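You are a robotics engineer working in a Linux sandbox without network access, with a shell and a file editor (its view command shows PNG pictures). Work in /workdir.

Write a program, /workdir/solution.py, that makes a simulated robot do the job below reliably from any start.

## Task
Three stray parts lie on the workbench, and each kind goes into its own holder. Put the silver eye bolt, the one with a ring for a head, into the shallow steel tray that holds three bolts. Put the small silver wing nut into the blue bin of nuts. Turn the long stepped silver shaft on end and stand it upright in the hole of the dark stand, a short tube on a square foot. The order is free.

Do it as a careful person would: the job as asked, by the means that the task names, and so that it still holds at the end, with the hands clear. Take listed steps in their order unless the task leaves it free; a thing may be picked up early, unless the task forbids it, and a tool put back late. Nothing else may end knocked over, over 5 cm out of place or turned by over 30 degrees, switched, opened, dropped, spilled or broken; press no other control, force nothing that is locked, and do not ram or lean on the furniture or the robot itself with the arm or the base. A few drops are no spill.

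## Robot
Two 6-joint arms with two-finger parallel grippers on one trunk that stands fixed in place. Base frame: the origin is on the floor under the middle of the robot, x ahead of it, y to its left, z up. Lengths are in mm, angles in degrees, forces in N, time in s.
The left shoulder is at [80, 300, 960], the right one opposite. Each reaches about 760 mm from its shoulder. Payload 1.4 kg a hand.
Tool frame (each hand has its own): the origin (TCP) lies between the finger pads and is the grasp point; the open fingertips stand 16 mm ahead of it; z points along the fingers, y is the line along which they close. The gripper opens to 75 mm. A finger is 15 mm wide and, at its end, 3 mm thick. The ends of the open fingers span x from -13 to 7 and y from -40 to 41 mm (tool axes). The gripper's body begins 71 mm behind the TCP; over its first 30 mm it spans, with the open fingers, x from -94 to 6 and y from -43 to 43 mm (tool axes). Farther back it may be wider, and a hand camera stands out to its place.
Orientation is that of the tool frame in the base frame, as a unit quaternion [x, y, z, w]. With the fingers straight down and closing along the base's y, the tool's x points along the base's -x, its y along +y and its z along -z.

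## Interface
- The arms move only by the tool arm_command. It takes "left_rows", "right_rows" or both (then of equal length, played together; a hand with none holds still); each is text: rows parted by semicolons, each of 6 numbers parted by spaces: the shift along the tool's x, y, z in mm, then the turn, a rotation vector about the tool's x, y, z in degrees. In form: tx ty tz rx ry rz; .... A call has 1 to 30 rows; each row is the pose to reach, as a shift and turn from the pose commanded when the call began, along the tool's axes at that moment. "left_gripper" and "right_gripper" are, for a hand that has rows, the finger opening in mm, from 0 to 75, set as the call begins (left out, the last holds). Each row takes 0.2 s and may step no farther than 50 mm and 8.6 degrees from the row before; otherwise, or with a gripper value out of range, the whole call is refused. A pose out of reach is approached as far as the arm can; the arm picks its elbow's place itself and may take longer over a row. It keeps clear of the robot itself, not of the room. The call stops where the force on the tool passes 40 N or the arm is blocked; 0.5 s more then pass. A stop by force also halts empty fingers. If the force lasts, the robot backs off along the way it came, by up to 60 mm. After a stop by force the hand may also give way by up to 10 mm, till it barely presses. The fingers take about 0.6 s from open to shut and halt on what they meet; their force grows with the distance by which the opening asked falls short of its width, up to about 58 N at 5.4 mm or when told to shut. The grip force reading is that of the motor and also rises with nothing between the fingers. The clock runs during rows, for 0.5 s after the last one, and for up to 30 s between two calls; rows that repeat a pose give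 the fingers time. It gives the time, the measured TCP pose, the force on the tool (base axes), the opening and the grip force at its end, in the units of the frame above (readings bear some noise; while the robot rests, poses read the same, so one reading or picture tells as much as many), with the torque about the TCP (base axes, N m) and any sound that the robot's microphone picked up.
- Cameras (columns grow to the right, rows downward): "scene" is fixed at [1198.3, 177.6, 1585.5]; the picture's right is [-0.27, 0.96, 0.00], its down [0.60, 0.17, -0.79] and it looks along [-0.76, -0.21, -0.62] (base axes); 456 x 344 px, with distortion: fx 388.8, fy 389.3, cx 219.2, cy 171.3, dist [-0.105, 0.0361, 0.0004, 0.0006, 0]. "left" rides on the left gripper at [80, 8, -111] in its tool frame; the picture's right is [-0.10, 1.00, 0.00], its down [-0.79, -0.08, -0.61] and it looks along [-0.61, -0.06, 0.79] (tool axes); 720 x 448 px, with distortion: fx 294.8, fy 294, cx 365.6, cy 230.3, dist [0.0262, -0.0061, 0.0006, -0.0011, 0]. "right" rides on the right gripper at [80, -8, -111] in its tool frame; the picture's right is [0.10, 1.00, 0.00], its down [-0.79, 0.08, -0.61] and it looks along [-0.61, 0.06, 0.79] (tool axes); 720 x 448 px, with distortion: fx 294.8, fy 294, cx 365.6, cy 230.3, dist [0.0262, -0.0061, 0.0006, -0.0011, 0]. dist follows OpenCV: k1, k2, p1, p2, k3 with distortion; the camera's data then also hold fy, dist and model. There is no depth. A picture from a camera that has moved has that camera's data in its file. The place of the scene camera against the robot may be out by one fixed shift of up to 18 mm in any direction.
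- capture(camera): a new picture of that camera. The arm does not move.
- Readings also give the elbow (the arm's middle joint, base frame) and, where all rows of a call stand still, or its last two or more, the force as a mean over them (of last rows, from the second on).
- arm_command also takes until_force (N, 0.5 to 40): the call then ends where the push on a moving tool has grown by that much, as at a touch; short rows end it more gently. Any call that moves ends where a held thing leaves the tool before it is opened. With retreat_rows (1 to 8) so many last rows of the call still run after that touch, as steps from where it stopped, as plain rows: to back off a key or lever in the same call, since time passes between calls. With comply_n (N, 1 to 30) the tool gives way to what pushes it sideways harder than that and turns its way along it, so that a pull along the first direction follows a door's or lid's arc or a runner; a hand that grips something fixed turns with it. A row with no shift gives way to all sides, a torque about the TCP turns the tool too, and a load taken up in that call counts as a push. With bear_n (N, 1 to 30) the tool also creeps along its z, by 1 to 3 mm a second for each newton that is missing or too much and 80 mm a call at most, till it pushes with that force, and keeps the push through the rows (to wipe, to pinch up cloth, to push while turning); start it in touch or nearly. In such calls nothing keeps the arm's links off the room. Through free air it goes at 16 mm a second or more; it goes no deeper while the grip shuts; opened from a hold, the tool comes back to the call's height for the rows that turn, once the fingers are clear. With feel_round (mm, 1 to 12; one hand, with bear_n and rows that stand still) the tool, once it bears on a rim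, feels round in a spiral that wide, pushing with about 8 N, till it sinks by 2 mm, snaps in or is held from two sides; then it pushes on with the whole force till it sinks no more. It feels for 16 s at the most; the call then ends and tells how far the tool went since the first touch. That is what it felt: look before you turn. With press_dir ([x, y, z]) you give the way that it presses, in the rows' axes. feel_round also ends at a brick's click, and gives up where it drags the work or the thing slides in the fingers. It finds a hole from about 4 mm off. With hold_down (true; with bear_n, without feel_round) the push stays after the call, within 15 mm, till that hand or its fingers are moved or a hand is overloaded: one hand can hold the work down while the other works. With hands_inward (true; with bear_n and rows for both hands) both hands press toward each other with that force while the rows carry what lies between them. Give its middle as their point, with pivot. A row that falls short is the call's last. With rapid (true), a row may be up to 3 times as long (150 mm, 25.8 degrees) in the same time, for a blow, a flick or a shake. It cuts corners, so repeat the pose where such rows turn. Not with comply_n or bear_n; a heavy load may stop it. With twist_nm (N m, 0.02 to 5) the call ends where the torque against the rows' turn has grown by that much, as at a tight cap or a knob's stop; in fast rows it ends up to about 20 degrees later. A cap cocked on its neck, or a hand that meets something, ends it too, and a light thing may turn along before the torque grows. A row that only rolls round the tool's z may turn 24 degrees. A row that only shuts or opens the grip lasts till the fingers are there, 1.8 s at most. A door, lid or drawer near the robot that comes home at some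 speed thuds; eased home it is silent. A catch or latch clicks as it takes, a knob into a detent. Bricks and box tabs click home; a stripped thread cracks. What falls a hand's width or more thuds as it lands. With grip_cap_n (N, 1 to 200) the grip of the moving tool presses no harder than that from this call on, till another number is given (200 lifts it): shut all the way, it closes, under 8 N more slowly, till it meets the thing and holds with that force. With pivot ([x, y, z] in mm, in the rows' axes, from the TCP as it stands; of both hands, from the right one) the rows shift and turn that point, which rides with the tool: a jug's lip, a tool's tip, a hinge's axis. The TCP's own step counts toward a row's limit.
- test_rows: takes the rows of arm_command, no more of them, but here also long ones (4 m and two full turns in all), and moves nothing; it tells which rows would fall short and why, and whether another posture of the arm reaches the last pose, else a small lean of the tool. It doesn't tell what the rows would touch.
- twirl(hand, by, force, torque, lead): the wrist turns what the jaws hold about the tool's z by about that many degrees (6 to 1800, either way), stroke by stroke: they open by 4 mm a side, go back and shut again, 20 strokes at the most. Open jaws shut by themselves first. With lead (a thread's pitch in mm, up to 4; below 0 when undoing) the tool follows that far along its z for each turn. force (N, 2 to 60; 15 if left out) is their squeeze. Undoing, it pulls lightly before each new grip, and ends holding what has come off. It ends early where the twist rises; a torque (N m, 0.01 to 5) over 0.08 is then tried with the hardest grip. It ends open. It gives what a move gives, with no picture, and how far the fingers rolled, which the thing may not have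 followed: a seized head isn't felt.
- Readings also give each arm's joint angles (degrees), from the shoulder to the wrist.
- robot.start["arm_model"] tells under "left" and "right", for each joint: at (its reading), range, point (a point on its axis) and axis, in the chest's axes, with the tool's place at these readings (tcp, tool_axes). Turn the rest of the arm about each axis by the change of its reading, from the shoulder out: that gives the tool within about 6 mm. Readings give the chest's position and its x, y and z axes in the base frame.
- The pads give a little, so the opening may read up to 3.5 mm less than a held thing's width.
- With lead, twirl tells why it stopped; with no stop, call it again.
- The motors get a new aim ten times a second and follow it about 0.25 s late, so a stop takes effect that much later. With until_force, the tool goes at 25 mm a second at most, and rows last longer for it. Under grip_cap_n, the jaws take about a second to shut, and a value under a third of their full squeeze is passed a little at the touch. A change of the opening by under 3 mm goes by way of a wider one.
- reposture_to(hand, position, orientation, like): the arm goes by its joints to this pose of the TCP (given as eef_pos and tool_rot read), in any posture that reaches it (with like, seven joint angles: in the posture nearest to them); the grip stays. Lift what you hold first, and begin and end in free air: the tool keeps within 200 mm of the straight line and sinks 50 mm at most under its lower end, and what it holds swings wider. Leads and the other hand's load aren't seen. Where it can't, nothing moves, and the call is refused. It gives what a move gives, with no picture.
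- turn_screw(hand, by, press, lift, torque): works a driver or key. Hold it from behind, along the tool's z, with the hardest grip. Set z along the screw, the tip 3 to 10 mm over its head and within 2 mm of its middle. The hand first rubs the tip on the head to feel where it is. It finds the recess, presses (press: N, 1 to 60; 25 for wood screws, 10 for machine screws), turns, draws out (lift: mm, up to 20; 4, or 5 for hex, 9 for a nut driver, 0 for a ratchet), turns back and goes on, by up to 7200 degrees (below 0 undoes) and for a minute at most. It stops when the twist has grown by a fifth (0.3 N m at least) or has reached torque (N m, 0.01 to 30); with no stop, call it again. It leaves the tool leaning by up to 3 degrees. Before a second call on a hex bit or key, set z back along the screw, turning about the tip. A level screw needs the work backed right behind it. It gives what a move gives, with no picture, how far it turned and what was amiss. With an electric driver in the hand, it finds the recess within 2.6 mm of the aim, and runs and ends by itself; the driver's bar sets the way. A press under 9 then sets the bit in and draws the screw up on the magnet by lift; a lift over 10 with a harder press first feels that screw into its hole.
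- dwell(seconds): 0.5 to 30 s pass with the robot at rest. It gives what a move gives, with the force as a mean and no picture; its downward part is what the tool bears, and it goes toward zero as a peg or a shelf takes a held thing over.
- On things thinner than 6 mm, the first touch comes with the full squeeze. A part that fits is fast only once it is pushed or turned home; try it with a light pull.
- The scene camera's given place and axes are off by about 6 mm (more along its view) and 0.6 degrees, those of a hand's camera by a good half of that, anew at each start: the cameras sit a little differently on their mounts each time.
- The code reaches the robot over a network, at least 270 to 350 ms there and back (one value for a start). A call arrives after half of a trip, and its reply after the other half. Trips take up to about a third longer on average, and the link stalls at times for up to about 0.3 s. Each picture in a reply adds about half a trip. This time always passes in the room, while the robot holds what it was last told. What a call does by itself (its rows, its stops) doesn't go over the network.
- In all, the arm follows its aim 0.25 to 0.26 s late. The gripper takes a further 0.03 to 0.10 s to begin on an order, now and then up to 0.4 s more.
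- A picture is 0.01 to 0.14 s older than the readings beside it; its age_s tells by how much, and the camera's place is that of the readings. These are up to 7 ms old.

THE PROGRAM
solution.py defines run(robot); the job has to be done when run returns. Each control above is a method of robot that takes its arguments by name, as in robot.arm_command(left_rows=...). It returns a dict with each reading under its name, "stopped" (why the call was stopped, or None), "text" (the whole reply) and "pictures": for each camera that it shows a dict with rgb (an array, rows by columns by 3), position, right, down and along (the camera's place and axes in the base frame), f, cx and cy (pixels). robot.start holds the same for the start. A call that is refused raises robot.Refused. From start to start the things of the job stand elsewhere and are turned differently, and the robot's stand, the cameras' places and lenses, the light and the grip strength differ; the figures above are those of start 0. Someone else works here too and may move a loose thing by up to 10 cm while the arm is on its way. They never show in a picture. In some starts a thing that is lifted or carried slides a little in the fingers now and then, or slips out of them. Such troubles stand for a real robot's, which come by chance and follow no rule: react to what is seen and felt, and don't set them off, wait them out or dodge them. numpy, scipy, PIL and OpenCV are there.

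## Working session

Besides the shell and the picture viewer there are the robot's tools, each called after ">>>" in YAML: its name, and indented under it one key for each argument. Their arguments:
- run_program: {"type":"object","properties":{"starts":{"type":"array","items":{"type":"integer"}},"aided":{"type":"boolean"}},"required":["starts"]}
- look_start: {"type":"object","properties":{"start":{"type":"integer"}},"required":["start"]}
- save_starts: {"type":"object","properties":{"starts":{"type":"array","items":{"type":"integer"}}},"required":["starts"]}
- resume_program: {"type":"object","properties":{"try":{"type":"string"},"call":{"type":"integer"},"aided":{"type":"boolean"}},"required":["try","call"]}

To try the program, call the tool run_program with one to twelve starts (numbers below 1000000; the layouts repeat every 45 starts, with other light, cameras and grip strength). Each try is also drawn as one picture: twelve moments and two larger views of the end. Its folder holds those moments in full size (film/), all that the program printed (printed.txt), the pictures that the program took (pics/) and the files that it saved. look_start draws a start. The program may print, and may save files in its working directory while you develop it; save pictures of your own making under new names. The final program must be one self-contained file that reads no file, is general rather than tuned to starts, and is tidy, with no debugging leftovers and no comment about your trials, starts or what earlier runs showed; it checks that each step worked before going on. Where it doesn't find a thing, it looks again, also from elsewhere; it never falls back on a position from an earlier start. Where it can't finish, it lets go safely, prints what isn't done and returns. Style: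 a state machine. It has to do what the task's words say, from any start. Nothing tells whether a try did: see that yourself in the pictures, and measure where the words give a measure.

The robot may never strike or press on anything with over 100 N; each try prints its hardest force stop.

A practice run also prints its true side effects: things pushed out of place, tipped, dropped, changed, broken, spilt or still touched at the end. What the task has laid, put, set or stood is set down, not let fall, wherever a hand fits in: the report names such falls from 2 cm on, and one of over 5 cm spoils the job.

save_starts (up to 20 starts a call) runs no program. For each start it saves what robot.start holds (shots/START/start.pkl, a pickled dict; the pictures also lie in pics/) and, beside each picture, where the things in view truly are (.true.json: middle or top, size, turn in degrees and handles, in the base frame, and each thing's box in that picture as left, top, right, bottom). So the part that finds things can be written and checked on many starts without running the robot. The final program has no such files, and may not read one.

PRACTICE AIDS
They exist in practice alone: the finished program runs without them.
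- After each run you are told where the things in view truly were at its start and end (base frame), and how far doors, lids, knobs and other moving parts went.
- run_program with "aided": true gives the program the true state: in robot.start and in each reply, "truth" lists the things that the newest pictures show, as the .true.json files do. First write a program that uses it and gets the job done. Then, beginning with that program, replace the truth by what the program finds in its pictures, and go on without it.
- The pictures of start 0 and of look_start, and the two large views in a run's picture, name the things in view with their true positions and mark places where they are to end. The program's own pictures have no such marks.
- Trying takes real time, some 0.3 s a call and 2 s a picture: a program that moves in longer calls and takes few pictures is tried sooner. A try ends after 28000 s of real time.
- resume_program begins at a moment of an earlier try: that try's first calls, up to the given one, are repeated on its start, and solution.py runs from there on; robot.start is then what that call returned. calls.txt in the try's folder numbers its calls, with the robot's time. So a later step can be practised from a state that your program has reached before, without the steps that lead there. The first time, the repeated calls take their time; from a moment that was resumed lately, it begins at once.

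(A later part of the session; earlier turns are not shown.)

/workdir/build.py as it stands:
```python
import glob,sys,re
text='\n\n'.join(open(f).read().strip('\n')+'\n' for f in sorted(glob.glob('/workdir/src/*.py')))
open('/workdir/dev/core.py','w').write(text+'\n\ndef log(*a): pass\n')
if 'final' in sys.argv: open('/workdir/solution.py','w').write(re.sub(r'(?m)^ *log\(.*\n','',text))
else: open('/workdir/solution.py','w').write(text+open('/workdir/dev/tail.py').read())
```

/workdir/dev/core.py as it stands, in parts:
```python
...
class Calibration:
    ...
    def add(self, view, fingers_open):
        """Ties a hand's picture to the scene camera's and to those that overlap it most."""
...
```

```bash
cd /workdir && cat src/70_job.py
```

```text
# ---------------------------------------------------------------- the job

SURVEY = ((440, 300, 32, 0), (440, 130, 34, 0), (540, 140, 42, -70), (560, 260, 42, 80))
PARKED = (380, 330, 25, 0)
MOST_PLANS, MOST_FAULTS, MOST_STOPS = 12, 5, 15
WORTH_A_DRAW = 5


@dataclass(eq=False)
class Move:
    """One use of a hand: its grip on a thing, then the place in the holder or the shift over the bench."""
    choice: np.ndarray
    cost: float
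    hand: Hand
    pinch: Pinch
    name: str
    to_holder: bool = False

    @property
    def at_full_reach(self):
        """Whether the stand is so far that the shaft must be gripped no deeper than planned."""
        return self.to_holder and self.name == "shaft" and seating(self.choice[REST])[2] > 4


class Job:
    """The state machine: each state is a method that returns the next state.

    A part goes through plan, approach, grasp and lift, and then through carry, lay and check_box
    or through raise_shaft, sight, align, insert, stand and check_stand. Where that is out of
    reach, drag or set_aside first bring the part or the bin to a better place.
    """

    def __init__(self, robot):
        self.hands = [Hand(robot, side) for side in SIDES]
        self.world = World(robot, self.hands)
        self.waiting, self.undone = ["eye bolt", "wing nut", "shaft"], []
        self.put_off, self.drawn = set(), False
        self.part = self.holder = self.move = self.hand = None
        self.source = self.target = self.place = self.spot = self.way = None
        self.plans = self.faults = self.stops = 0
        self.sights, self.stations = [], []
        self.after_stop = self.survey

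    def run(self):
        state = self.rise
        while state is not None:
            log("STATE", state.__name__, self.part)
            try:
                state = state()
            except (Stopped, ArithmeticError, LookupError, ValueError, cv2.error) as reason:
                log("TROUBLE", traceback.format_exc())
                print(f"The step {state.__name__} broke off: {reason}")
                self.stops += 1
                if self.stops >= 2 * MOST_STOPS:
                    break
                state = self.recover if self.stops < MOST_STOPS else self.abandon
        self.undone += [f"the {part} is not in the {HOLDERS[part]}: too many steps broke off"
                        for part in [self.part, *self.waiting] if part]
        print("Not done: " + "; ".join(self.undone) if self.undone else "All three parts are in their holders.")

    # ------------------------------------------------------------ moving and looking

    def partner(self, hand):
        return self.hands[hand is self.hands[0]]

    def planner(self, hand, without=None, moved=None):
        """A planner for a hand, whose partner will be parked unless it holds something."""
        partner = self.partner(hand)
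        balls = partner.arm.balls(partner.tool if partner.held else self.post(partner, *PARKED), OPEN)
        floor = max([BENCH, *self.world.lost.values()])
        return Planner(hand.arm, self.world.obstacles(without, moved), balls, self.world.bench, floor)

    def post(self, hand, x, y, tilt, roll):
        """A pose high over the bench, given for the left hand and mirrored for the right."""
        mirror = 1 if hand.side == "left" else -1
        place = np.array([x, y * mirror, BENCH + 220])
        heading = np.degrees(np.arctan2(*(place - hand.arm.base)[1::-1]))
        return Frame(place, attitude(heading, tilt) @ turn(2, roll * mirror))

    def go(self, hand, tool, opening):
        widest = max(hand.width, opening or 0)
        path, clear = self.planner(hand).route(hand.goal, hand.arm.true_joints(tool), widest, hand.held)
        if not clear:
            raise Stopped(f"there is no clear way for the {hand.side} hand")
        hand.trim = np.zeros(6)
        hand.follow(path, 20 if hand.held else 35, opening)

    def park(self, hand):
        tool = self.post(hand, *PARKED)
        if length(hand.tool.origin - tool.origin) > 40:
            self.go(hand, tool, None if hand.held else OPEN)

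    def travel(self, hand, tool, opening=None):
        if self.partner(hand).held is None:
            self.park(self.partner(hand))
        self.go(hand, tool, opening)

    def back_off(self, hand, height=70):
        hand.move(self.planner(hand).way_out(hand.tool, hand.width, hand.held, height)[1:])

    def descend(self, hand, way):
        """Goes down a way in stages, settles over its end and touches down; gives by how much it stays too high."""
        rise = way.origin[1, 2] - way.origin[0, 2]
        near = way[0].nudged(way[0].change_to(way[1]) * 12 / rise) if rise > 12 else way[2]
        hand.move(way[-2:3:-1])
        hand.correct()
        hand.move(way[3:1:-1])
        hand.correct()
        hand.move(near, 10)
        hand.settle()
        log("near", hand.miss())
        for push in (2, 7, 13, 19):
            hand.move(raised(way[0], -push), 5)
            high = hand.tool.origin[2] - way.origin[0, 2]
            log("touch", push, high, hand.miss())
            if high < 1.5:
                break
        return high

    def release(self, opening):
        """Eases the grip first, so that the fingers flick nothing away."""
        self.hand.fingers(self.hand.width + 4)
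        self.hand.held = None
        self.hand.fingers(opening)

    def holds(self):
        return self.hand.held is not None and self.move.pinch.widths[0] < self.hand.width < self.move.pinch.widths[1]

    def peek(self, points, distance, slope, earlier=()):
        """A new view of some points, by whichever free hand gets the best one."""
        options = [(*self.planner(hand).viewpoint(hand.goal, points, distance, slope, earlier), hand)
                   for hand in self.hands if hand.held is None]
        tool, cost, hand = min(options, key=lambda option: option[1])
        log("peek", hand.side, tool.origin, cost)
        if cost > HOPELESS:
            return self.world.look()
        self.travel(hand, tool, OPEN)
        return self.world.look(hand)

    def inspect(self, thing, earlier=()):
        return self.peek(thing.balls[0][::4], 170 + thing.shape.reach, 60, earlier)

    def tour(self):
        """Pictures of the whole bench from the free hands and the scene camera."""
        views = []
        for hand in self.hands:
            if hand.held is None:
                for place in SURVEY:
                    self.travel(hand, self.post(hand, *place), OPEN)
                    views.append(self.world.look(hand))
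                self.park(hand)
        return views + [self.world.look()]

    def relocate(self, name, around, views=()):
        """Finds a thing that is not where it was, first nearby and then all over the bench; True if it is found."""
        self.world.lose(name)
        for hand in self.hands:
            if hand.held:
                self.park(hand)
        views = [*views, self.world.look()]
        ring = np.r_[around[:2], BENCH + 5] + level_ring(0, 0, 60)[::6]
        for attempt in range(3):
            views.append(self.peek(ring, 280, 60, views))
            if attempt and self.world.search(name, views, around):
                return True
        return self.world.search(name, self.tour())

    def doubt(self, name, views=()):
        """Looks anew for a thing that seems to have moved; a false alarm makes the later checks of it more lenient."""
        known = self.world.things[name]
        found = self.relocate(name, known.centre, views)
        false_alarm = found and apart(known, self.world.things[name]) < 3
        self.world.slack[name] = self.world.slack[name] + 0.4 if false_alarm else 1.0
        return found

    # ------------------------------------------------------------ choosing a move

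    def direct_move(self):
        part, holder = self.world.things[self.part], self.world.things[self.holder]
        moves = [Move(*self.planner(hand, self.part).job(part, holder), hand, PINCHES[self.part], self.part, True)
                 for hand in self.hands]
        return min(moves, key=lambda move: move.cost)

    def shift_move(self, direct):
        """A move that brings the part to where a hand can take it to its holder, if that beats the direct move."""
        part, holder = self.world.things[self.part], self.world.things[self.holder]
        planners = {hand: self.planner(hand, self.part) for hand in self.hands}
        ideals = {taker: taker.ideals(part, holder) for taker in planners.values()}
        ease = {taker: min(cost for grip, cost in ideals[taker]) for taker in ideals}
        best, least = direct, min(direct.cost - 1, 2 * HOPELESS)
        for taker in sorted(ideals, key=lambda taker: ease[taker] + length(part.centre - taker.arm.base) / 400):
            if ease[taker] < min(least, HOPELESS) and (best is direct or least > 1.5 * SOUND):
                moves = [Move(*planners[hand].shift(part, pinch, taker, ideals[taker]), hand, pinch, self.part)
                         for hand in self.hands for pinch in planners[hand].pinches(part)]
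                move = min(moves, key=lambda move: move.cost)
                log("shift", taker.arm.side, ease[taker], move.hand.side, move.choice, move.cost)
                if move.cost < min(least, HOPELESS):
                    total = move.cost + taker.job(Thing(part.shape, slide(part.pose, move.choice[REST])), holder)[1]
                    best, least = (move, total) if total < least else (best, least)
        return best

    def bin_trouble(self, box):
        """How much harder it gets to grip the part, or to lay it into the bin, with the bin at this place."""
        part, pinch = self.world.things[self.part], PINCHES[self.part]
        planners = [self.planner(hand, self.part, box) for hand in self.hands]
        held = grip_poses(part, pinch, np.array(pinch.ideals[0], float))[1]
        laying = min(planner.place(held, box)[1] for planner in planners) if self.holder == "bin" else 0
        gripping = min(planner.grips(part, way)[2] for planner, way in product(planners, SHIFT_PINCHES[self.part]))
        return laying + max(gripping - SOUND, 0)

    def draw_move(self):
        """A move that draws the bin a little nearer or out of the part's way, where that is worth it; or None."""
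        box = self.world.things["bin"]
        now = self.bin_trouble(box)
        if now < WORTH_A_DRAW:
            return None
        planners = {hand: self.planner(hand, "bin") for hand in self.hands}
        nearest = min(planners.values(), key=lambda planner: length(planner.arm.base - box.centre))
        shifts = [(shift, cost + self.bin_trouble(Thing(BIN, slide(box.pose, shift))))
                  for shift, cost in nearest.draws(box) if cost < SOUND]
        moves = []
        for shift, trouble in sorted(shifts, key=lambda pair: pair[1])[:3]:
            for hand, pinch in product(self.hands, SHIFT_PINCHES["bin"]):
                choice, cost = planners[hand].draw(box, pinch, shift)
                moves.append(Move(choice, trouble + cost / 2, hand, pinch, "bin"))
        log("draw", now, *[f"{shift.round()}:{trouble:.1f}" for shift, trouble in shifts], *[move.cost for move in moves])
        return min((move for move in moves if move.cost + 2 < now), key=lambda move: move.cost, default=None)

    # ------------------------------------------------------------ states: survey and plan

    def rise(self):
        """Lifts both hands to where their cameras overlook the bench."""
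        for hand in self.hands:
            hand.move(Frame(hand.tool.origin + (-40, 0, 110), hand.tool.axes @ turn(1, -6)), 35)
        return self.survey

    def survey(self):
        """Finds the parts, their holders, what lies in those, and the bench's free room."""
        views = self.tour()
        for name in SHAPES:
            if not self.world.search(name, views):
                self.relocate(name, np.reshape(AREA, (2, 2)).mean(1))
        for name in self.world.inside:
            if name in self.world.things:
                self.world.list_contents(name)
        self.world.bench = Bench(views, self.world.things.values())
        return self.choose

    def choose(self):
        """Turns to the next part."""
        self.part, self.plans = self.waiting.pop(0) if self.waiting else None, 0
        self.holder = HOLDERS.get(self.part)
        return self.plan if self.part else self.finish

    def give_up(self, reason):
        self.undone.append(f"the {self.part} is not in the {self.holder}: {reason}")
        return self.choose

    def plan(self):
        """Checks that the holders stand where they did, looks again for what is missing and chooses the next move."""
        self.after_stop = self.plan
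        self.plans += 1
        if self.plans > MOST_PLANS:
            return self.give_up("too many tries failed")
        view = self.world.look()
        for name in HOLDERS.values():
            if name in self.world.things and self.world.unmoved(name, view) is False:
                self.doubt(name)
        for name in (self.part, self.holder):
            if name not in self.world.things and not self.world.search(name, self.tour()):
                return self.give_up(f"the {name} was not found")
        move = self.direct_move()
        log("direct", move.hand.side, move.choice, move.cost)
        if move.cost > SOUND:
            move = self.shift_move(move)
        if move.cost > WORTH_A_DRAW and self.part != "shaft" and "bin" in self.world.things and not self.drawn:
            move = self.draw_move() or move
        if move.cost > 2 * SOUND and self.waiting and self.part not in self.put_off:
            self.put_off.add(self.part)
            self.waiting.append(self.part)
            return self.choose
        if move.cost > HOPELESS:
            return self.give_up("no hand can get at it")
        self.move, self.hand, self.faults = move, move.hand, 0
        return self.approach

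    # ------------------------------------------------------------ states: taking and shifting

    def way_to_grip(self):
        move = self.move
        tool, held = grip_poses(self.world.things[move.name], move.pinch, move.choice[GRIP])[:2]
        return self.planner(self.hand, move.name).way_out(tool, move.pinch.opening, None, 60), held

    def approach(self):
        """Hovers over the thing and makes sure that it still lies there, from elsewhere if it is hidden."""
        name = self.move.name
        self.travel(self.hand, self.way_to_grip()[0][-1], OPEN)
        view = self.world.look(self.hand)
        verdict = self.world.in_place(name, view)
        if verdict is None:
            view = self.inspect(self.world.things[name])
            verdict = self.world.confirm(name, view)
            self.travel(self.hand, self.way_to_grip()[0][-1], OPEN)
        if verdict is False:
            self.doubt(name, [view])
            return self.plan
        return self.grasp

    def grasp(self):
        """Goes down on the thing and shuts the fingers; their width tells whether they hold it."""
< truncated lines 311-329 >
...pening)
        hand.move(self.way)
        return self.look_for

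    def drag(self):
        """Slides the shaft or the bin over the bench to its better place."""
        hand = self.hand
        self.drawn |= hand.held.shape is BIN
        hand.bear(hand.held.shape.weight / 3)
        hand.move(self.target @ hand.held.pose.inverse(), 5)
        for _ in range(6):
            hand.steady()
            log("drag", hand.miss())
            if length(hand.miss()[:2]) < 3:
                break
            hand.correct(0.7, (1, 1, 0, 0, 0, 0.5))
            hand.follow([hand.goal], 5)
        hand.steady()
        return self.let_lie

    def lift(self):
        """Lifts the thing and makes sure that it came along."""
        hand = self.hand
        if hand.held.shape.weight:
            hand.bear(hand.held.shape.weight)
        hand.move(self.planner(hand).way_out(self.way[0], hand.width, hand.held, 60)[1:], 10)
        if not self.holds():
            return self.recover
        return self.set_aside if not self.move.to_holder else self.raise_shaft if self.holder == "stand" else self.carry

    def set_aside(self):
        """Carries the part to its target on the bench and lowers it there."""
        hand = self.hand
        way = self.planner(hand).way_out(self.target @ hand.held.pose.inverse(), self.move.pinch.opening, hand.held, 60)
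        self.travel(hand, way[-1])
        if not self.holds():
            return self.recover
        self.descend(hand, way)
        if hand.weight:
            hand.bear(0.0)
        return self.let_lie

    def put_back(self):
        """Makes a safe place near the one that the part came from its target."""
        self.target = self.planner(self.hand).resting(self.hand.held, self.source, self.move.pinch.opening)
        log("put back", self.source.change_to(self.target))
        self.plans += 2
        return self.set_aside

    def let_lie(self):
        """Lets go of a thing that rests on the bench and looks where it lies."""
        hand, name = self.hand, self.move.name
        thing = hand.held.at(hand.tool)
        thing.pose = on_bench(*thing.centre[:2], thing.pose.yaw) @ Frame(np.multiply(thing.shape.centre, (-1, -1, 0)))
        self.spot, hand.weight = thing.centre, 0.0
        hand.relax()
        self.release(self.move.pinch.opening)
        self.back_off(hand)
        self.world.things[name] = thing
        views = [self.world.look(hand)]
        views.append(self.inspect(thing, views))
        views.append(self.world.look())
        self.world.keep(name, fit(thing, views, self.world.others(name)))
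        log("lies", self.world.things[name])
        if self.world.things[name].match < thing.shape.least_match:
            self.relocate(name, self.spot, views)
        return self.plan

    # ------------------------------------------------------------ states: into the tray or the bin

    def way_to_box(self):
        hand, box = self.hand, self.world.things[self.holder]
        planner = self.planner(hand)
        self.place, cost = planner.place(hand.held, box, self.place)
        if cost > SOUND:
            self.place, cost = min((self.place, cost), planner.place(hand.held, box), key=lambda place: place[1])
        log("place", self.place, cost)
        tool = planner.placing(hand.held, box, self.place[None])[0][0]
        top = box.balls[0][:, 2].max() + 35
        return planner.way_out(tool, self.move.pinch.loose, hand.held, max(top - lowest_tip(tool, 0), 45)), cost

    def carry(self):
        """Brings the part over its box and makes sure of both; a bolt that is not held as planned is gripped anew."""
        hand = self.hand
        way, cost = self.way_to_box()
        if cost > HOPELESS:
            return self.put_back
        self.travel(hand, way[-1])
        view = self.world.look(hand)
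        if not self.holds():
            return self.recover
        if self.part == "eye bolt" and self.plans < MOST_PLANS / 2 and hangs_askew(hand.held.at(hand.tool), view):
            return self.put_back
        if self.world.in_place(self.holder, view) is False:
            self.place = None
            return self.again(self.carry) if self.doubt(self.holder, [view]) else self.put_back
        return self.lay

    def lay(self):
        """Lowers the part to the floor of its box and lets go; if something is in the way, it tries elsewhere."""
        hand, box = self.hand, self.world.things[self.holder]
        way = self.way_to_box()[0]
        hand.move(way[-1])
        high = self.descend(hand, way)
        part = hand.held.at(hand.tool)
        drop = part.centre[2] - part.shape.centre[2] - BENCH - box.shape.floor[2]
        log("drop", drop)
        if self.holds() and (drop > 46 or (high > 9 and drop > 18 + 12 * self.faults)):
            hand.move(way[1:])
            self.world.inside[self.holder].append(Thing(HEX_NUT, box.pose.inverse() @ Frame(part.centre - drop * UP)))
            self.place = None
            return self.again(self.carry)
        self.spot, self.after_stop = part.centre, self.check_box
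        self.release(self.move.pinch.loose)
        hand.move(way[1:], 10)
        return self.check_box

    def check_box(self):
        """Looks into the box for the part, from one side after another."""
        box, views = self.world.things[self.holder], []
        local = box.pose.inverse().place(self.spot[None])[0]
        inner = box.shape.floor[:2] - 25
        spot = box.pose.place(np.r_[np.clip(local[:2], -inner, inner), 10][None])[0]
        for radius in (15, 25, 40):
            views.append(self.peek(spot + level_ring(0, 0, radius)[::8], 170 + radius, 70, views))
            if self.world.lies_in(self.part, self.holder, views, self.spot):
                return self.choose
        return self.plan if self.relocate(self.part, spot, views) else self.give_up("it was not seen there")

    # ------------------------------------------------------------ states: into the stand

    def shaft_tool(self, height):
        """The tool's pose with the shaft upright at a height over the bottom of the hole."""
        heading, rest, lean = seating(self.place)
        return upright(self.world.things["stand"], heading, height, lean) @ self.hand.held.pose.inverse()

    def foot(self):
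        """Where the held shaft's round end is, from the middle of the hole's bottom."""
        shaft = self.hand.held.at(self.hand.tool)
        return (shaft.pose @ SHAFT_FOOT).origin - self.world.things["stand"].pose.origin - HOLE_BOTTOM * UP

    def reaches_stand(self):
        self.place, cost = self.planner(self.hand).place(self.hand.held, self.world.things["stand"])
        log("stand", self.place, cost)
        return cost < HOPELESS

    def side_views(self, views):
        """These views and a new one of the scene camera, all anchored on the stand."""
        stand, others = self.world.things["stand"], self.world.others("stand")
        return [anchored(view, stand, others) for view in (*views, self.world.look())]

    def raise_shaft(self):
        """Turns the shaft on end over the stand."""
        hand = self.hand
        if not self.reaches_stand():
            return self.put_back
        self.travel(hand, self.shaft_tool(HOLE_DEPTH + 35))
        hand.correct(share=np.ones(6))
        hand.move(self.shaft_tool(HOLE_DEPTH + 20))
        hand.settle(2, 3)
        self.sights = []
        return self.sight if self.holds() else self.recover

    def sight(self):
        """Looks from two sides with the other hand, to see the stand and how the shaft now hangs in the grip."""
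        hand, stand = self.hand, self.world.things["stand"]
        points = [stand.pose.place(level_ring(0, z, radius)[::8]) for z, radius in ((8, 35), (47, 24))]
        points = np.vstack([*points, stand.pose.origin + np.outer((60, 80, 100, 125, 150), UP)])
        self.stations = []
        for _ in range(2):
            self.sights.append(self.peek(points, 230, 25, self.sights[-3:]))
            self.stations.append(self.partner(hand).tool)
        views = self.sights[-2:]
        if not any([self.world.confirm("stand", view) for view in views]):
            return self.again(self.raise_shaft) if self.doubt("stand", views) else self.put_back
        views = self.side_views(views)
        seen = fit_held(hand.held, hand.tool, views)
        log("hanging", seen.match, hand.held.at(hand.tool).pose.change_to(seen.pose))
        if seen.match < HELD_MATCH:
            return self.again(self.sight)
        hand.held = seen.at(hand.tool.inverse())
        if not self.reaches_stand():
            return self.put_back
        change = hand.tool.change_to(self.shaft_tool(HOLE_DEPTH + 20))
        return self.align if length(change[:3]) < 30 and length(change[3:]) < 10 else self.again(self.raise_shaft)

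    def align(self):
        """Brings the shaft in line with the hole, till the views from both sides show it there."""
        hand, helper = self.hand, self.partner(self.hand)
        for _ in range(4):
            if self.planner(hand).strain(self.shaft_tool(HOLE_DEPTH)) > 6 and not self.reaches_stand():
                return self.put_back
            hand.move(self.shaft_tool(HOLE_DEPTH + 8), 8)
            hand.settle(1.0, 5)
            views = []
            for station in sorted(self.stations, key=lambda station: length(station.origin - helper.tool.origin)):
                self.travel(helper, station)
                views.append(self.world.look(helper, calibrate=False))
            seen = fit_upright(hand.held.at(hand.tool), self.side_views(views))
            log("over", hand.miss(), seen.match, hand.held.at(hand.tool).pose.change_to(seen.pose))
            if seen.match < HELD_MATCH:
                return self.again(self.sight)
            hand.held = seen.at(hand.tool.inverse())
            log("foot", self.foot())
            if length(self.foot()[:2]) < 1.2:
                break
        return self.insert

    def insert(self):
        """Lets the shaft sink under a part of its own weight; if it stays on the rim, it is lifted and aimed anew."""
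        hand = self.hand
        self.park(self.partner(hand))
        hand.move(self.shaft_tool(HOLE_DEPTH - 4), 6)
        for side, load in ((1, 1.3), (-1, 2.3)):
            if self.foot()[2] > HOLE_DEPTH - 7:
                hand.bear(SHAFT.weight - load)
                log("enter", self.foot())
            if self.foot()[2] > HOLE_DEPTH - 7:
                hand.tremble(side)
                log("tremble", self.foot())
        hand.weight = SHAFT.weight
        if self.foot()[2] < HOLE_DEPTH - 7:
            rest = seating(self.place)[1]
            hand.move(self.shaft_tool(rest - 2), 6)
            for _ in range(4):
                log("down", self.foot())
                if self.foot()[2] < rest + 2:
                    break
                hand.correct(0.8, (0, 0, 1, 0, 0, 0))
                hand.follow([hand.goal], 6)
            if self.foot()[2] < min(max(rest, MOST_SLIDE) + 6 + 3 * self.faults, max(29, rest + 2)):
                return self.stand
        hand.move(self.shaft_tool(HOLE_DEPTH + 15), 8)
        hand.settle(2, 2)
        return self.again(self.sight if self.faults % 2 else self.align)

    def stand(self):
        """Lets go of the shaft in the hole, after resting it on the bottom where the hand can go that low."""
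        hand = self.hand
        if seating(self.place)[1] < 5:
            hand.bear(0.0)
            hand.relax()
            log("borne", self.foot())
        self.world.things["shaft"] = Thing(SHAFT, upright(self.world.things["stand"], 0.0, 0.0))
        self.after_stop, hand.held, hand.weight = self.check_stand, None, 0.0
        hand.fingers(OPEN)
        hand.relax()
        hand.move(hand.tool.shifted(hand.tool.axes[:, 2] * (-60, -60, 0) + 10 * UP), 12)
        return self.check_stand

    def check_stand(self):
        """Looks whether the shaft stands upright on the bottom of the hole."""
        guess, views = self.world.things["shaft"], []
        self.park(self.hand)
        for _ in range(3):
            views.append(self.peek(guess.balls[0][::4], 300, 30, views))
            seen = fit_upright(guess, self.side_views(views))
            off = (guess.pose @ SHAFT_FOOT).change_to(seen.pose @ SHAFT_FOOT)
            log("standing", seen.match, off)
            if seen.match > HELD_MATCH and length(off[:3]) < 7 and length(off[3:]) < 6:
                return self.choose
        return self.plan if self.relocate("shaft", guess.centre, views) else self.give_up("it was not seen there")

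    # ------------------------------------------------------------ states: troubles and the end

    def again(self, state):
        """Another try with the part in hand; after too many it is put back and gripped anew."""
        self.faults += 1
        return state if self.faults <= MOST_FAULTS else self.put_back

    def recover(self):
        """Steadies the arms after a stop or a slip; what is still held is put back."""
        if self.hand is not None and self.hand.held is not None and not self.holds():
            self.spot, self.hand.held, self.hand.weight = self.hand.tool.origin, None, 0.0
        for hand in self.hands:
            hand.resume()
        if self.hand is not None and self.hand.held is not None:
            thing = self.hand.held.at(self.hand.tool)
            if thing.centre[2] - thing.shape.centre[2] < BENCH + 8:
                return self.let_lie
            self.back_off(self.hand, 50)
            return self.put_back
        for hand in self.hands:
            if hand.tool.origin[2] < BENCH + 150:
                hand.fingers(min(hand.width + 15, OPEN))
                self.back_off(hand)
        return self.after_stop

    def look_for(self):
        """Looks for the thing of the last move on the bench, and then in its box if it was lost over that."""
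        box = self.world.things.get(self.holder) if self.holder in self.world.inside else None
        if self.relocate(self.move.name, self.spot) or self.move.name != self.part or box is None:
            return self.plan
        if length((self.spot - box.centre)[:2]) > box.shape.reach + 20:
            return self.plan
        self.undone.append(f"the {self.part} was not set down, as it slipped out over the {self.holder}")
        return self.check_box

    def abandon(self):
        """Lowers what is still held as far as it goes and lets go of it."""
        for hand in self.hands:
            hand.resume()
            if hand.held is not None:
                if self.stops == MOST_STOPS:
                    hand.move(raised(hand.tool, BENCH - hand.held.at(hand.tool).balls[0][:, 2].min()), 8)
                hand.bear(0.0)
                self.release(OPEN)

    def finish(self):
        """Takes both hands clear of the work."""
        self.after_stop = self.finish
        for hand in self.hands:
            self.park(hand)


def run(robot):
    Job(robot).run()
```

```bash
cd /workdir && sed -n 308,335p src/70_job.py && cat src/50_plan.py
```

```text
    def grasp(self):
        """Goes down on the thing and shuts the fingers; their width tells whether they hold it."""
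        hand, move, thing = self.hand, self.move, self.world.things[self.move.name]
        self.way, held = self.way_to_grip()
        self.source, self.spot = self.way[0] @ held.pose, thing.centre
        self.after_stop = self.look_for
        hand.follow([hand.arm.true_joints(self.way[-1])], opening=move.pinch.opening)
        if self.descend(hand, self.way) < 5:
            if move.at_full_reach:
                hand.move(self.way[0], 5)
                hand.settle(0.8, 5)
                log("shallow", hand.miss())
            hand.fingers(0, move.pinch.force)
            hand.held = held
            log("width", hand.width)
            if self.holds():
                del self.world.things[move.name]
                self.place = move.choice[REST] if move.to_holder else None
                self.target = None if move.to_holder else slide(thing.pose, move.choice[REST])
                return self.drag if held.shape in (SHAFT, BIN) and not move.to_holder else self.lift
            self.release(move.pinch.opening)
        hand.move(self.way)
        return self.look_for

    def drag(self):
        """Slides the shaft or the bin over the bench to its better place."""
        hand = self.hand
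# ---------------------------------------------------------------- planning

@dataclass(eq=False)
class Pinch:
    """How a thing may be gripped across the x axis of a site on it, and which grips suit its job best.

    A choice of grip holds the place along that axis, heading, tilt, bank and how far the tool stays back.
    The fields give the opening before and the widths in the grip, the limits of the choice, and an extra cost
    for a risky grip, which is also made lightly, lest it flick the thing away.
    """
    opening: float
    widths: tuple
    along: tuple
    bite: float
    askew: float
    bank: float = 0.0
    back: float = 0.0
    ideals: tuple = ((8, 0, 28, 0, 0), (8, 180, 28, 0, 0), (8, 0, 44, 0, 0), (8, 180, 44, 0, 0))
    site: Frame = Frame()
    risk: float = 0.0

    @property
    def ranges(self):
        return [self.along, (-90, 270), (-35, 50), (-self.bank, self.bank), (0, self.back)]

    @property
    def loose(self):
        return self.widths[1] + 6

    @property
    def force(self):
        return LIGHT_FORCE if self.risk else FULL_FORCE


PINCHES = {
    "eye bolt": Pinch(40, (4, 10), (5, 22), 12, 27),
    "wing nut": Pinch(44, (7, 16), (0, 0), 9, 32),
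    "shaft": Pinch(46, (23, 38), (-8, 3), 1, 2, 10, 7, (
        (2, 180, -8, 0, 0), (2, 180, -8, -3, 0), (-2, 180, -3, -2, 4), (-8, 180, 6, -2, 7), (-8, 180, -1, -2, 7)))}
SHIFT_PINCHES = {
    "eye bolt": [PINCHES["eye bolt"], Pinch(24, (4, 10), (0, 30), 12, 15, 25, risk=3)]
    + [Pinch(50, (27, 36), (0, 0), 12, 8, site=Frame((-26.3, 0, 0), turn(2, yaw)), risk=2) for yaw in (-30, 0, 30)],
    "wing nut": [PINCHES["wing nut"], Pinch(24, (7, 16), (0, 0), 9, 12, 25, risk=3),
                 Pinch(56, (30, 43), (0, 0), 9, 8, site=Frame(axes=turn(2, 90)), risk=3)],
    "shaft": [PINCHES["shaft"], Pinch(42, (21, 28), (58, 80), 2, 3, 15)],
    "bin": [Pinch(44, (1, 8), (-half, half), 6, 3, 3, site=Frame((x, y, 113), turn(2, yaw)))
            for x, y, yaw, half in ((0, 114, 0, 48), (72, 0, 90, 85), (-72, 0, 90, 85))]}
HOLDERS = {"eye bolt": "tray", "wing nut": "bin", "shaft": "stand"}
GRIP, REST = np.s_[..., :5], np.s_[..., 5:]
HOLE_BOTTOM, HOLE_DEPTH, HOLE_PLAY = 8.0, 40.0, 2.6
MOST_SLIDE, SAFE_LEAN, MOST_LEAN = 17.0, 9.0, 14.0
SOUND, HOPELESS = 8.0, 40.0
DRAW, DRAW_TURN = 33.0, 19.0
IN_PICTURE = (1.1, 0.7)


def attitude(heading, tilt, bank=0.0):
    """Axes of a tool that points down, tilted towards a heading and banked about it."""
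    return turn(2, heading) @ turn(0, bank) @ turn(1, 180 - tilt)


def lowest_tip(tools, opening):
    tips = np.array([(x, side * (opening / 2 + 2), 16) for x in (-8, 5.5) for side in (1, -1)])
    return tools.place(tips)[..., 2].min(-1)


def raised(frames, heights):
    return frames.shifted(np.multiply.outer(heights, UP))


def shortfall(value, wanted, unit):
    return (np.maximum(wanted - value, 0) / unit) ** 2


def upright(stand, heading, height, lean=0.0):
    """Poses of the shaft with its round end at a height over the bottom of the stand's hole, leant to the heading."""
    hole = Frame(stand.pose.origin, turn(2, heading) @ turn(1, 90 + lean))
    return raised(hole, HOLE_BOTTOM + height) @ SHAFT_FOOT.inverse()


def seating(choice):
    """Heading, way left to slide and lean of the shaft as it is let go; the more it leans, the less deep it gets."""
    lean = np.clip(choice[..., 2], 0, MOST_LEAN)
    rest = np.maximum(np.clip(choice[..., 1], 0, MOST_SLIDE), HOLE_DEPTH - HOLE_PLAY / np.radians(lean + 0.01))
    return choice[..., 0], rest, lean


def grip_poses(thing, pinch, choice):
    """Tool poses for choices of grip, the thing as it then lies in the tool, and the cost of each."""
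    along, heading, tilt, bank, back = np.moveaxis(choice, -1, 0)
    along, back = np.clip(along, *pinch.along), np.clip(back, 0, pinch.back)
    bank = np.clip(bank, -pinch.bank, pinch.bank)
    straight = np.round(heading / 180) * 180
    middle = np.stack(np.broadcast_arrays(along, *thing.shape.centre[1:]), -1)
    behind = Frame(np.multiply.outer(-pinch.bite - back, UP))
    tools = [thing.pose @ pinch.site @ Frame(middle, attitude(angle, tilt, bank)) @ behind
             for angle in (heading, straight)]
    rise = np.maximum(thing.pose.origin[..., 2] - lowest_tip(tools[0], pinch.opening), 0)
    cost = ((heading - straight) / pinch.askew) ** 4 + (tilt / 42) ** 4
    cost += (rise / 4) ** 2 + (bank / 15) ** 2 + (back / 8) ** 2 + pinch.risk
    return raised(tools[0], rise), Thing(thing.shape, raised(tools[1], rise).inverse() @ thing.pose), cost


class Planner:
    """Rates and chooses the poses and paths of one arm among the things and the other arm.

    Paths and viewpoints also keep above a floor: the bench, or the top of things whose place is not known.
    """

    def __init__(self, arm, things, other_arm, bench, floor):
        self.arm, self.other_arm, self.bench, self.floor = arm, other_arm, bench, floor
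        self.obstacles = [Thing(replace(thing.shape, solids=thing.shape.solids[1:]), thing.pose)
                          if thing.shape in CONTENTS else thing for thing in things]
        self.random = np.random.default_rng(0)

    def gaps(self, middles, radii):
        """Distances of balls from the nearest thing, as far as they are small."""
        low = middles[..., 2] - radii < BENCH + 240
        points = middles[low]
        nearest = np.full(len(points), 80.0)
        for thing in self.obstacles:
            near = np.flatnonzero(abs(points[:, 0] - thing.pose.origin[0]) < thing.shape.reach + 45)
            near = near[abs(points[near, 1] - thing.pose.origin[1]) < thing.shape.reach + 45]
            nearest[near] = np.minimum(nearest[near], thing.distance(points[near]))
        gaps = np.full(low.shape, 80.0)
        gaps[low] = nearest
        return gaps - radii

    def strain(self, tools):
        return shortfall(self.arm.slack(tools), 7, 2.2)

    def cost(self, tools, opening, loads=()):
        """Cost of working poses, with loads given as balls, for nearness to things and to the joints' limits."""
        cost = self.strain(tools)
        fair = cost < 12
        middles, radii = self.arm.balls(tools[fair], opening)
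        gaps = [np.minimum(self.gaps(middles, radii), middles[..., 2] - BENCH - radii + 14 * (radii < 5))]
        gaps = np.concatenate(gaps + [self.gaps(places[fair], sizes) for places, sizes in loads], -1)
        crowding = shortfall(gaps, 11, 4) + 3 * np.maximum(3 - gaps, 0)
        cost[fair] += np.minimum((crowding ** 3).sum(-1) ** (1 / 3), 100)
        return cost + 100 * ~fair

    def clearances(self, tools, opening, held=None):
        """Least distances of the arm and its load from the things, from the floor and from the other arm."""
        middles, radii = self.arm.balls(tools, opening, held)
        floor = np.where(middles[..., 0] + radii > AREA[0], self.floor, BENCH)
        stout, (others, sizes) = (radii > 10) | (radii < 2), self.other_arm
        between = [(length(middles[..., stout, :] - other) - radii[stout]).min(-1) - size - 15
                   for other, size in zip(others, sizes) if not 2 <= size <= 10]
        over_floor = middles[..., 2] - floor - radii
        return np.array([self.gaps(middles, radii).min(-1), over_floor.min(-1), np.min(between, 0)])

    def scatter(self, ranges, count):
        low, high = np.array(ranges, float).T
        return self.random.uniform(low, high, (count, len(low))), (high - low) / 9

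    def taking(self, part, pinch, choice):
        tools, held, cost = grip_poses(part, pinch, choice)
        tips = Arm.HAND[Arm.HAND[:, 3] < 3]
        *closing, (places, radii) = [(tools.place(tips[:, :3] + np.outer(tips[:, 4], (0, width, 0))), tips[:, 3])
                                     for width in np.linspace(pinch.widths[0], pinch.opening, 4)]
        cost += shortfall((part.distance(places) - radii).min(-1), 7, 1.5)
        return tools, held, cost + self.cost(tools, pinch.opening, closing)

    def laying(self, held, box, choice):
        """Tool poses that lay a held part into a box, for choices of x, y, heading, tilt, bank and fall."""
        shape, opening = held.shape, PINCHES[held.shape.name].loose
        x, y = np.clip(choice[:, :2], 15 - box.shape.floor[:2], box.shape.floor[:2] - 15).T
        heading, tilt, bank, fall = choice[:, 2:].T
        floor = box.pose.origin[2] + box.shape.floor[2]
        tools = Frame(box.pose.place(np.c_[x, y, x * 0]), attitude(heading, tilt, bank))
        tools = tools.shifted(tools.origin - held.at(tools).centre)
        middles, radii = held.at(tools).balls
        lowest = np.minimum(lowest_tip(tools, opening) + 2, (middles[..., 2] - radii).min(-1))
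        tools = raised(tools, floor + np.maximum(fall, 0) - lowest)
        part = held.at(tools)
        drop = part.centre[:, 2] - floor - shape.centre[2]
        flat = Frame(part.centre - np.outer(drop, UP), turn(2, part.pose.yaw)) @ Frame(-np.array(shape.centre))
        cost = shortfall(-drop, 0, 14) + (bank / 45) ** 2
        return tools, cost + self.cost(tools, opening, [part.balls, Thing(shape, flat).balls])

    def standing(self, held, stand, choice):
        """Tool poses that stand the held shaft in its hole, for choices of seating."""
        heading, rest, lean = seating(choice)
        tools = upright(stand, heading, rest, lean) @ held.pose.inverse()
        hover = raised(tools, HOLE_DEPTH + 10 - rest)
        cost = rest / 8 + lean / 3 + (lean / 5) ** 2 + shortfall(SAFE_LEAN, lean, 2.2)
        cost += (self.arm.joints(tools)[:, 4] / 60) ** 2
        return tools, cost + self.cost(tools, PINCHES["shaft"].opening) + self.strain(hover)

    def placing(self, held, holder, choice):
        """Tool poses that put a held part into its holder, and their cost."""
        return (self.standing if holder.shape is STAND else self.laying)(held, holder, choice)

    def place_choices(self, holder):
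        if holder.shape is STAND:
            return self.scatter([(0, 360), (-10, MOST_SLIDE), (-SAFE_LEAN, MOST_LEAN + 1)], 6000)
        x, y = holder.shape.floor[:2] - 15
        return self.scatter([(-x, x), (-y, y), (-130, 130), (-25, 60), (-40, 40), (-20, 40)], 15000)

    def place(self, held, holder, near=None):
        """The best choice for putting a held part into its holder, anywhere or near a given one, and its cost."""
        tries, spread = self.place_choices(holder)
        if near is not None:
            tries, spread = near + self.random.standard_normal((300, len(near))) * spread / 6, spread / 4
        return evolve(lambda choice: self.placing(held, holder, choice)[1], tries, spread, 9, 20, 20)

    def grips(self, thing, pinch):
        """A hundred promising choices of grip, the best first, their spread and their least cost."""
        def cost(choice):
            return self.taking(thing, pinch, choice)[2]

        tries, spread = self.scatter(pinch.ranges, 4000)
        tries[:, 1] = np.round(tries[:, 1] / 180) * 180 + self.random.normal(0, pinch.askew, len(tries))
        spread[1] = pinch.askew / 2
        tries = tries[np.argsort(cost(tries))[:90]]
        best, least = evolve(cost, tries, spread, 5, 8)
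        return np.vstack([np.tile(best, (10, 1)), tries]), spread, least

    def ideals(self, part, holder):
        """The ideal grips on a part, each with the cost of putting the part so held into its holder."""
        pinch = PINCHES[part.shape.name]
        grips = np.array(pinch.ideals, float)
        return [(grip, self.place(grip_poses(part, pinch, grip)[1], holder)[1]) for grip in grips]

    def job(self, part, holder):
        """The best choices of grip and of place for bringing a part to its holder, and their cost."""
        pinch = PINCHES[part.shape.name]

        def whole(choice):
            held, cost = self.taking(part, pinch, choice[GRIP])[1:]
            torque = part.shape.weight * (choice[:, 0] - part.shape.centre[0])
            return cost + (torque / 60) ** 2 + self.placing(held, holder, choice[REST])[1]

        grips, grip_spread, least = self.grips(part, pinch)
        if least > HOPELESS:
            return None, np.inf
        places, spread = self.place_choices(holder)
        which = np.arange(len(places)) % len(grips)
        held, costs = self.taking(part, pinch, grips)[1:]
        costs = costs[which] + self.placing(Thing(part.shape, held.pose[which]), holder, places)[1]
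        tries = np.c_[grips[which], places][np.argsort(costs)[:40]]
        return evolve(whole, tries, np.r_[grip_spread, spread], 11, 30, 20)

    def pinches(self, part):
        """The two best ways of gripping a part in order to shift it."""
        return sorted(SHIFT_PINCHES[part.shape.name], key=lambda pinch: self.grips(part, pinch)[2])[:2]

    def shift(self, part, pinch, taker, ideals):
        """The best choices of grip and of x, y and yaw for moving a part to where the taker grips it well."""
        dragged, final = part.shape is SHAFT, PINCHES[part.shape.name]
        least_rest = min(rest for grip, rest in ideals)
        ideals = [(grip, rest - least_rest) for grip, rest in ideals if rest < least_rest + 4]

        def whole(choice):
            held, cost = self.taking(part, pinch, choice[GRIP])[1:]
            there = Thing(part.shape, slide(part.pose, choice[REST]))
            cost += self.cost(there.pose @ held.pose.inverse(), pinch.opening, [there.balls])
            cost += np.min([taker.taking(there, final, np.tile(grip, (len(choice), 1)))[2] + rest
                            for grip, rest in ideals], 0)
            margin = self.bench.margin(there.balls[0]).min(-1)
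            cost += shortfall(margin, 25 if dragged else 35, 8) + shortfall(margin, 14, 0.5)
            for share in (0.25, 0.5, 0.75) if dragged else ():
                passing = Thing(part.shape, slide(part.pose, choice[REST] * share))
                cost += shortfall(self.gaps(*passing.balls).min(-1), 0, 1)
            return cost + length(choice[REST] * (1, 1, 2)) / (40 if dragged else 200)

        grips, grip_spread, least = self.grips(part, pinch)
        if least > HOPELESS:
            return None, np.inf
        most = np.array((90, 120, 50) if dragged else (150, 220, 90))
        moves, spread = self.scatter(np.c_[-most, most], 2000)
        moves *= self.random.uniform(0.2, 1, (len(moves), 1))
        tries = np.c_[grips[np.arange(len(moves)) % len(grips)], moves]
        return evolve(whole, tries, np.r_[grip_spread, spread], 9, 15, 20)

    def resting(self, held, source, opening):
        """A pose near the one that a held part came from, at which the hand can safely lay it on the bench."""
        def cost(move):
            there = Thing(held.shape, slide(source, move))
            edge = shortfall(self.bench.margin(there.balls[0]).min(-1), 25, 8)
            room = self.cost(there.pose @ held.pose.inverse(), opening, [there.balls])
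            return room + edge + length(move * (1, 1, 2)) / 20

        moves, spread = self.scatter([(-80, 80), (-80, 80), (-50, 50)], 1500)
        return slide(source, evolve(cost, np.vstack([np.zeros(3), moves]), spread, 7)[0])

    def draws(self, box):
        """Small moves of a box by x, y and yaw, each with a cost for its turn and for the room that it takes."""
        def room(move):
            poses = slide(box.pose, np.outer((0.5, 1), move))
            gaps = [Thing(box.shape, poses).distance(thing.balls[0]) - thing.balls[1]
                    for thing in self.obstacles if thing.shape is not HEX_NUT]
            return min(np.hstack(gaps).min(), self.bench.margin(Thing(box.shape, poses).balls[0]).min() + 10)

        toward = (self.arm.base - box.centre) * (1, 1, 0)
        moves = [turn(2, bearing) @ toward * DRAW / length(toward) + yaw * UP
                 for bearing, yaw in product(range(0, 360, 60), (-DRAW_TURN, 0, DRAW_TURN))]
        wanted = min(room(np.zeros(3)), 8)
        return [(move, shortfall(room(move), wanted, 2) + abs(move[2]) / 20) for move in moves]

    def draw(self, box, pinch, move):
        """The best choice of grip for sliding a box by x, y and yaw, and its cost."""
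        there = Thing(box.shape, slide(box.pose, move))

        def whole(choice):
            tools, held, cost = self.taking(box, pinch, choice)
            middles, radii = self.arm.balls(tools, pinch.opening)
            cost += shortfall((box.distance(middles) - radii).min(-1), 10, 3)
            return cost + self.cost(there.pose @ held.pose.inverse(), pinch.opening)

        choice, cost = evolve(whole, *self.grips(box, pinch)[:2], 8)
        return np.r_[choice, move], cost

    def way_out(self, tool, opening, held, height):
        """Tool poses from a working pose up by a height, along the roomiest of several ways.

        A load is kept from the bench's edge, the farther the higher it is, in case it slips.
        """
        back, lean, inward = table((0, 0.4, 0.8), (0, 0.06, 0.12, 0.2), (0, 0.5, 1) if held else (0,))
        steps = np.linspace(0, height, 9)[:, None, None]
        outward = (tool.origin - self.arm.base) * (1, 1, 0)
        backward = tool.axes[:, 2] * (1, 1, 0) / min(tool.axes[2, 2], -0.5)
        way = UP + np.outer(back, backward) + np.outer(inward, (1, 0, 0))
        swing = steps * np.outer(lean, np.cross(outward / length(outward), UP))
        tools = Frame(tool.origin + steps * way, spin(swing.reshape(-1, 3)).reshape(9, -1, 3, 3) @ tool.axes)
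        cost = self.cost(tools, opening, [held.at(tools).balls] if held else [])
        if held and not held.shape.weight:
            cost += shortfall(held.at(tools).centre[..., 0] - self.bench.edge, 25 + steps[..., 0], 25)
        return tools[:, np.argmin(cost.mean(0) + lean + 0.2 * abs(back - 0.4) + 0.4 * inward)]

    def route(self, start, end, opening, held):
        """Corners of a path between two joint vectors, and whether it is clear.

        It is lifted at the shoulder as far as is needed, and takes other detours where that is not enough.
        """
        def corners(detours):
            path = np.tile([start, start, end, end], (len(detours), 1, 1))
            low = np.minimum(self.arm.limits[:, 0] + 5, path[:, 1:3])
            high = np.maximum(self.arm.limits[:, 1] - 5, path[:, 1:3])
            path[:, 1:3] = np.clip(path[:, 1:3] + detours.reshape(-1, 2, 6), low, high)
            return path

        def survey(detours):
            path = corners(detours)
            legs = travel_between(path[:, :-1], path[:, 1:]) + 1e-6
            run = np.linspace(0, legs.sum(-1), 33)[..., None] - legs.cumsum(-1) + legs
            q = start + (np.clip(run / legs, 0, 1)[..., None] * np.diff(path, axis=1)).sum(-2)
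            return self.clearances(self.arm.true_tool(q), opening, held), legs.sum(-1)

        def cost(detours):
            gaps, way = survey(detours)
            return (shortfall(gaps, 35, 8) + shortfall(gaps, 15, 1)).sum(0).mean(0) * (1 + way / 200) + way / 300

        def is_clear(detour, wanted):
            gaps = survey(detour[None])[0][..., 0]
            log("route", detour, gaps.min(1), gaps[:, 0], gaps[:, -1])
            return all(gaps.min(1) > np.minimum(gaps[:, [0, -1]].min(1) - 3, wanted))

        tries = np.zeros((36, 12))
        tries[:, 1], tries[:, 7] = table(*[(0, -4, -9, -15, -22, -30)] * 2)
        detour = tries[cost(tries).argmin()]
        if not is_clear(detour, 20):
            spread = np.tile((12, 10, 15, 25, 20, 35), 2)
            tries = np.vstack([tries, detour + self.random.standard_normal((150, 12)) * spread])
            detour = evolve(cost, tries, spread / 2, 5, 6, 15)[0]
        return corners(detour[None])[0, 1:], is_clear(detour, 6)

    def viewpoint(self, start, points, distance, slope, earlier):
        """A tool pose near a start from which the camera sees some points, and its cost.

        The view is about that far and steep, and unlike the earlier ones.
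        """
        middle = points.mean(0)

        def cameras(choice):
            bearing, steep, far, roll, up, side = choice.T
            sight = turn(2, bearing) @ turn(1, 90 + steep)
            aside = turn(2, roll) @ turn(0, -np.clip(up, 12, 26)) @ turn(1, np.clip(side, -25, 25))
            return Frame(middle - sight[..., 2] * far[:, None], sight @ aside)

        def cost(choice):
            camera = cameras(choice)
            tools = camera @ self.arm.seat().inverse()
            cost = self.strain(tools) + ((choice[:, 1] - slope) / 25) ** 2 + ((choice[:, 2] - distance) / 80) ** 2
            cost += travel_between(start, self.arm.joints(tools)) / 500
            sight = (camera.origin - middle) / abs(choice[:, 2:3])
            for view in earlier:
                before = view.camera.origin - middle
                cost += 5 * np.exp(4 * (sight @ before / length(before) - 1))
            fair = np.argsort(cost)[:400]
            eyes = camera.origin[fair, None]
            rays = (points - eyes) @ camera.axes[fair]
            hidden = [thing.hides(points + 0 * eyes, eyes) & (thing.distance(points) > 1) for thing in self.obstacles]
            hidden = np.any([*hidden, (abs(rays[..., :2]) > rays[..., 2:] * IN_PICTURE).any(-1)], 0).mean(-1)
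            others, sizes = self.other_arm
            beside = length(np.cross(others - middle, sight[fair, None])) - sizes
            hidden += np.any((beside < 10) & (sight[fair] @ (others - middle).T > 45), -1)
            cost[fair] += 15 * hidden + shortfall(self.clearances(tools[fair], OPEN).min(0), 35, 6) - 1000
            return cost + 1000

        ranges = [(-130, 130), (10, 88), (distance - 50, distance + 150), (-180, 180), (12, 26), (-25, 25)]
        tries, spread = self.scatter(ranges, 8000)
        choice, least = evolve(cost, tries, spread / 2, 4, 8, 20)
        return cameras(choice[None])[0] @ self.arm.seat().inverse(), least
```

```bash
cd /workdir && cat > dev/config.py <<'E'
CAP=900
def before(G):
    Job=G['Job']; done=set()
    def force(name):
        inner=getattr(Job,name)
        def state(self):
            nxt=inner(self)
            if nxt.__name__ in ('lay','sight') and self.part not in done:
                done.add(self.part); G['log']('FORCED put back',self.part); return self.put_back
            return nxt
        state.__name__=name
        setattr(Job,name,state)
    force('carry'); force('raise_shaft')
E
python build.py
```

```text
(no output)
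```

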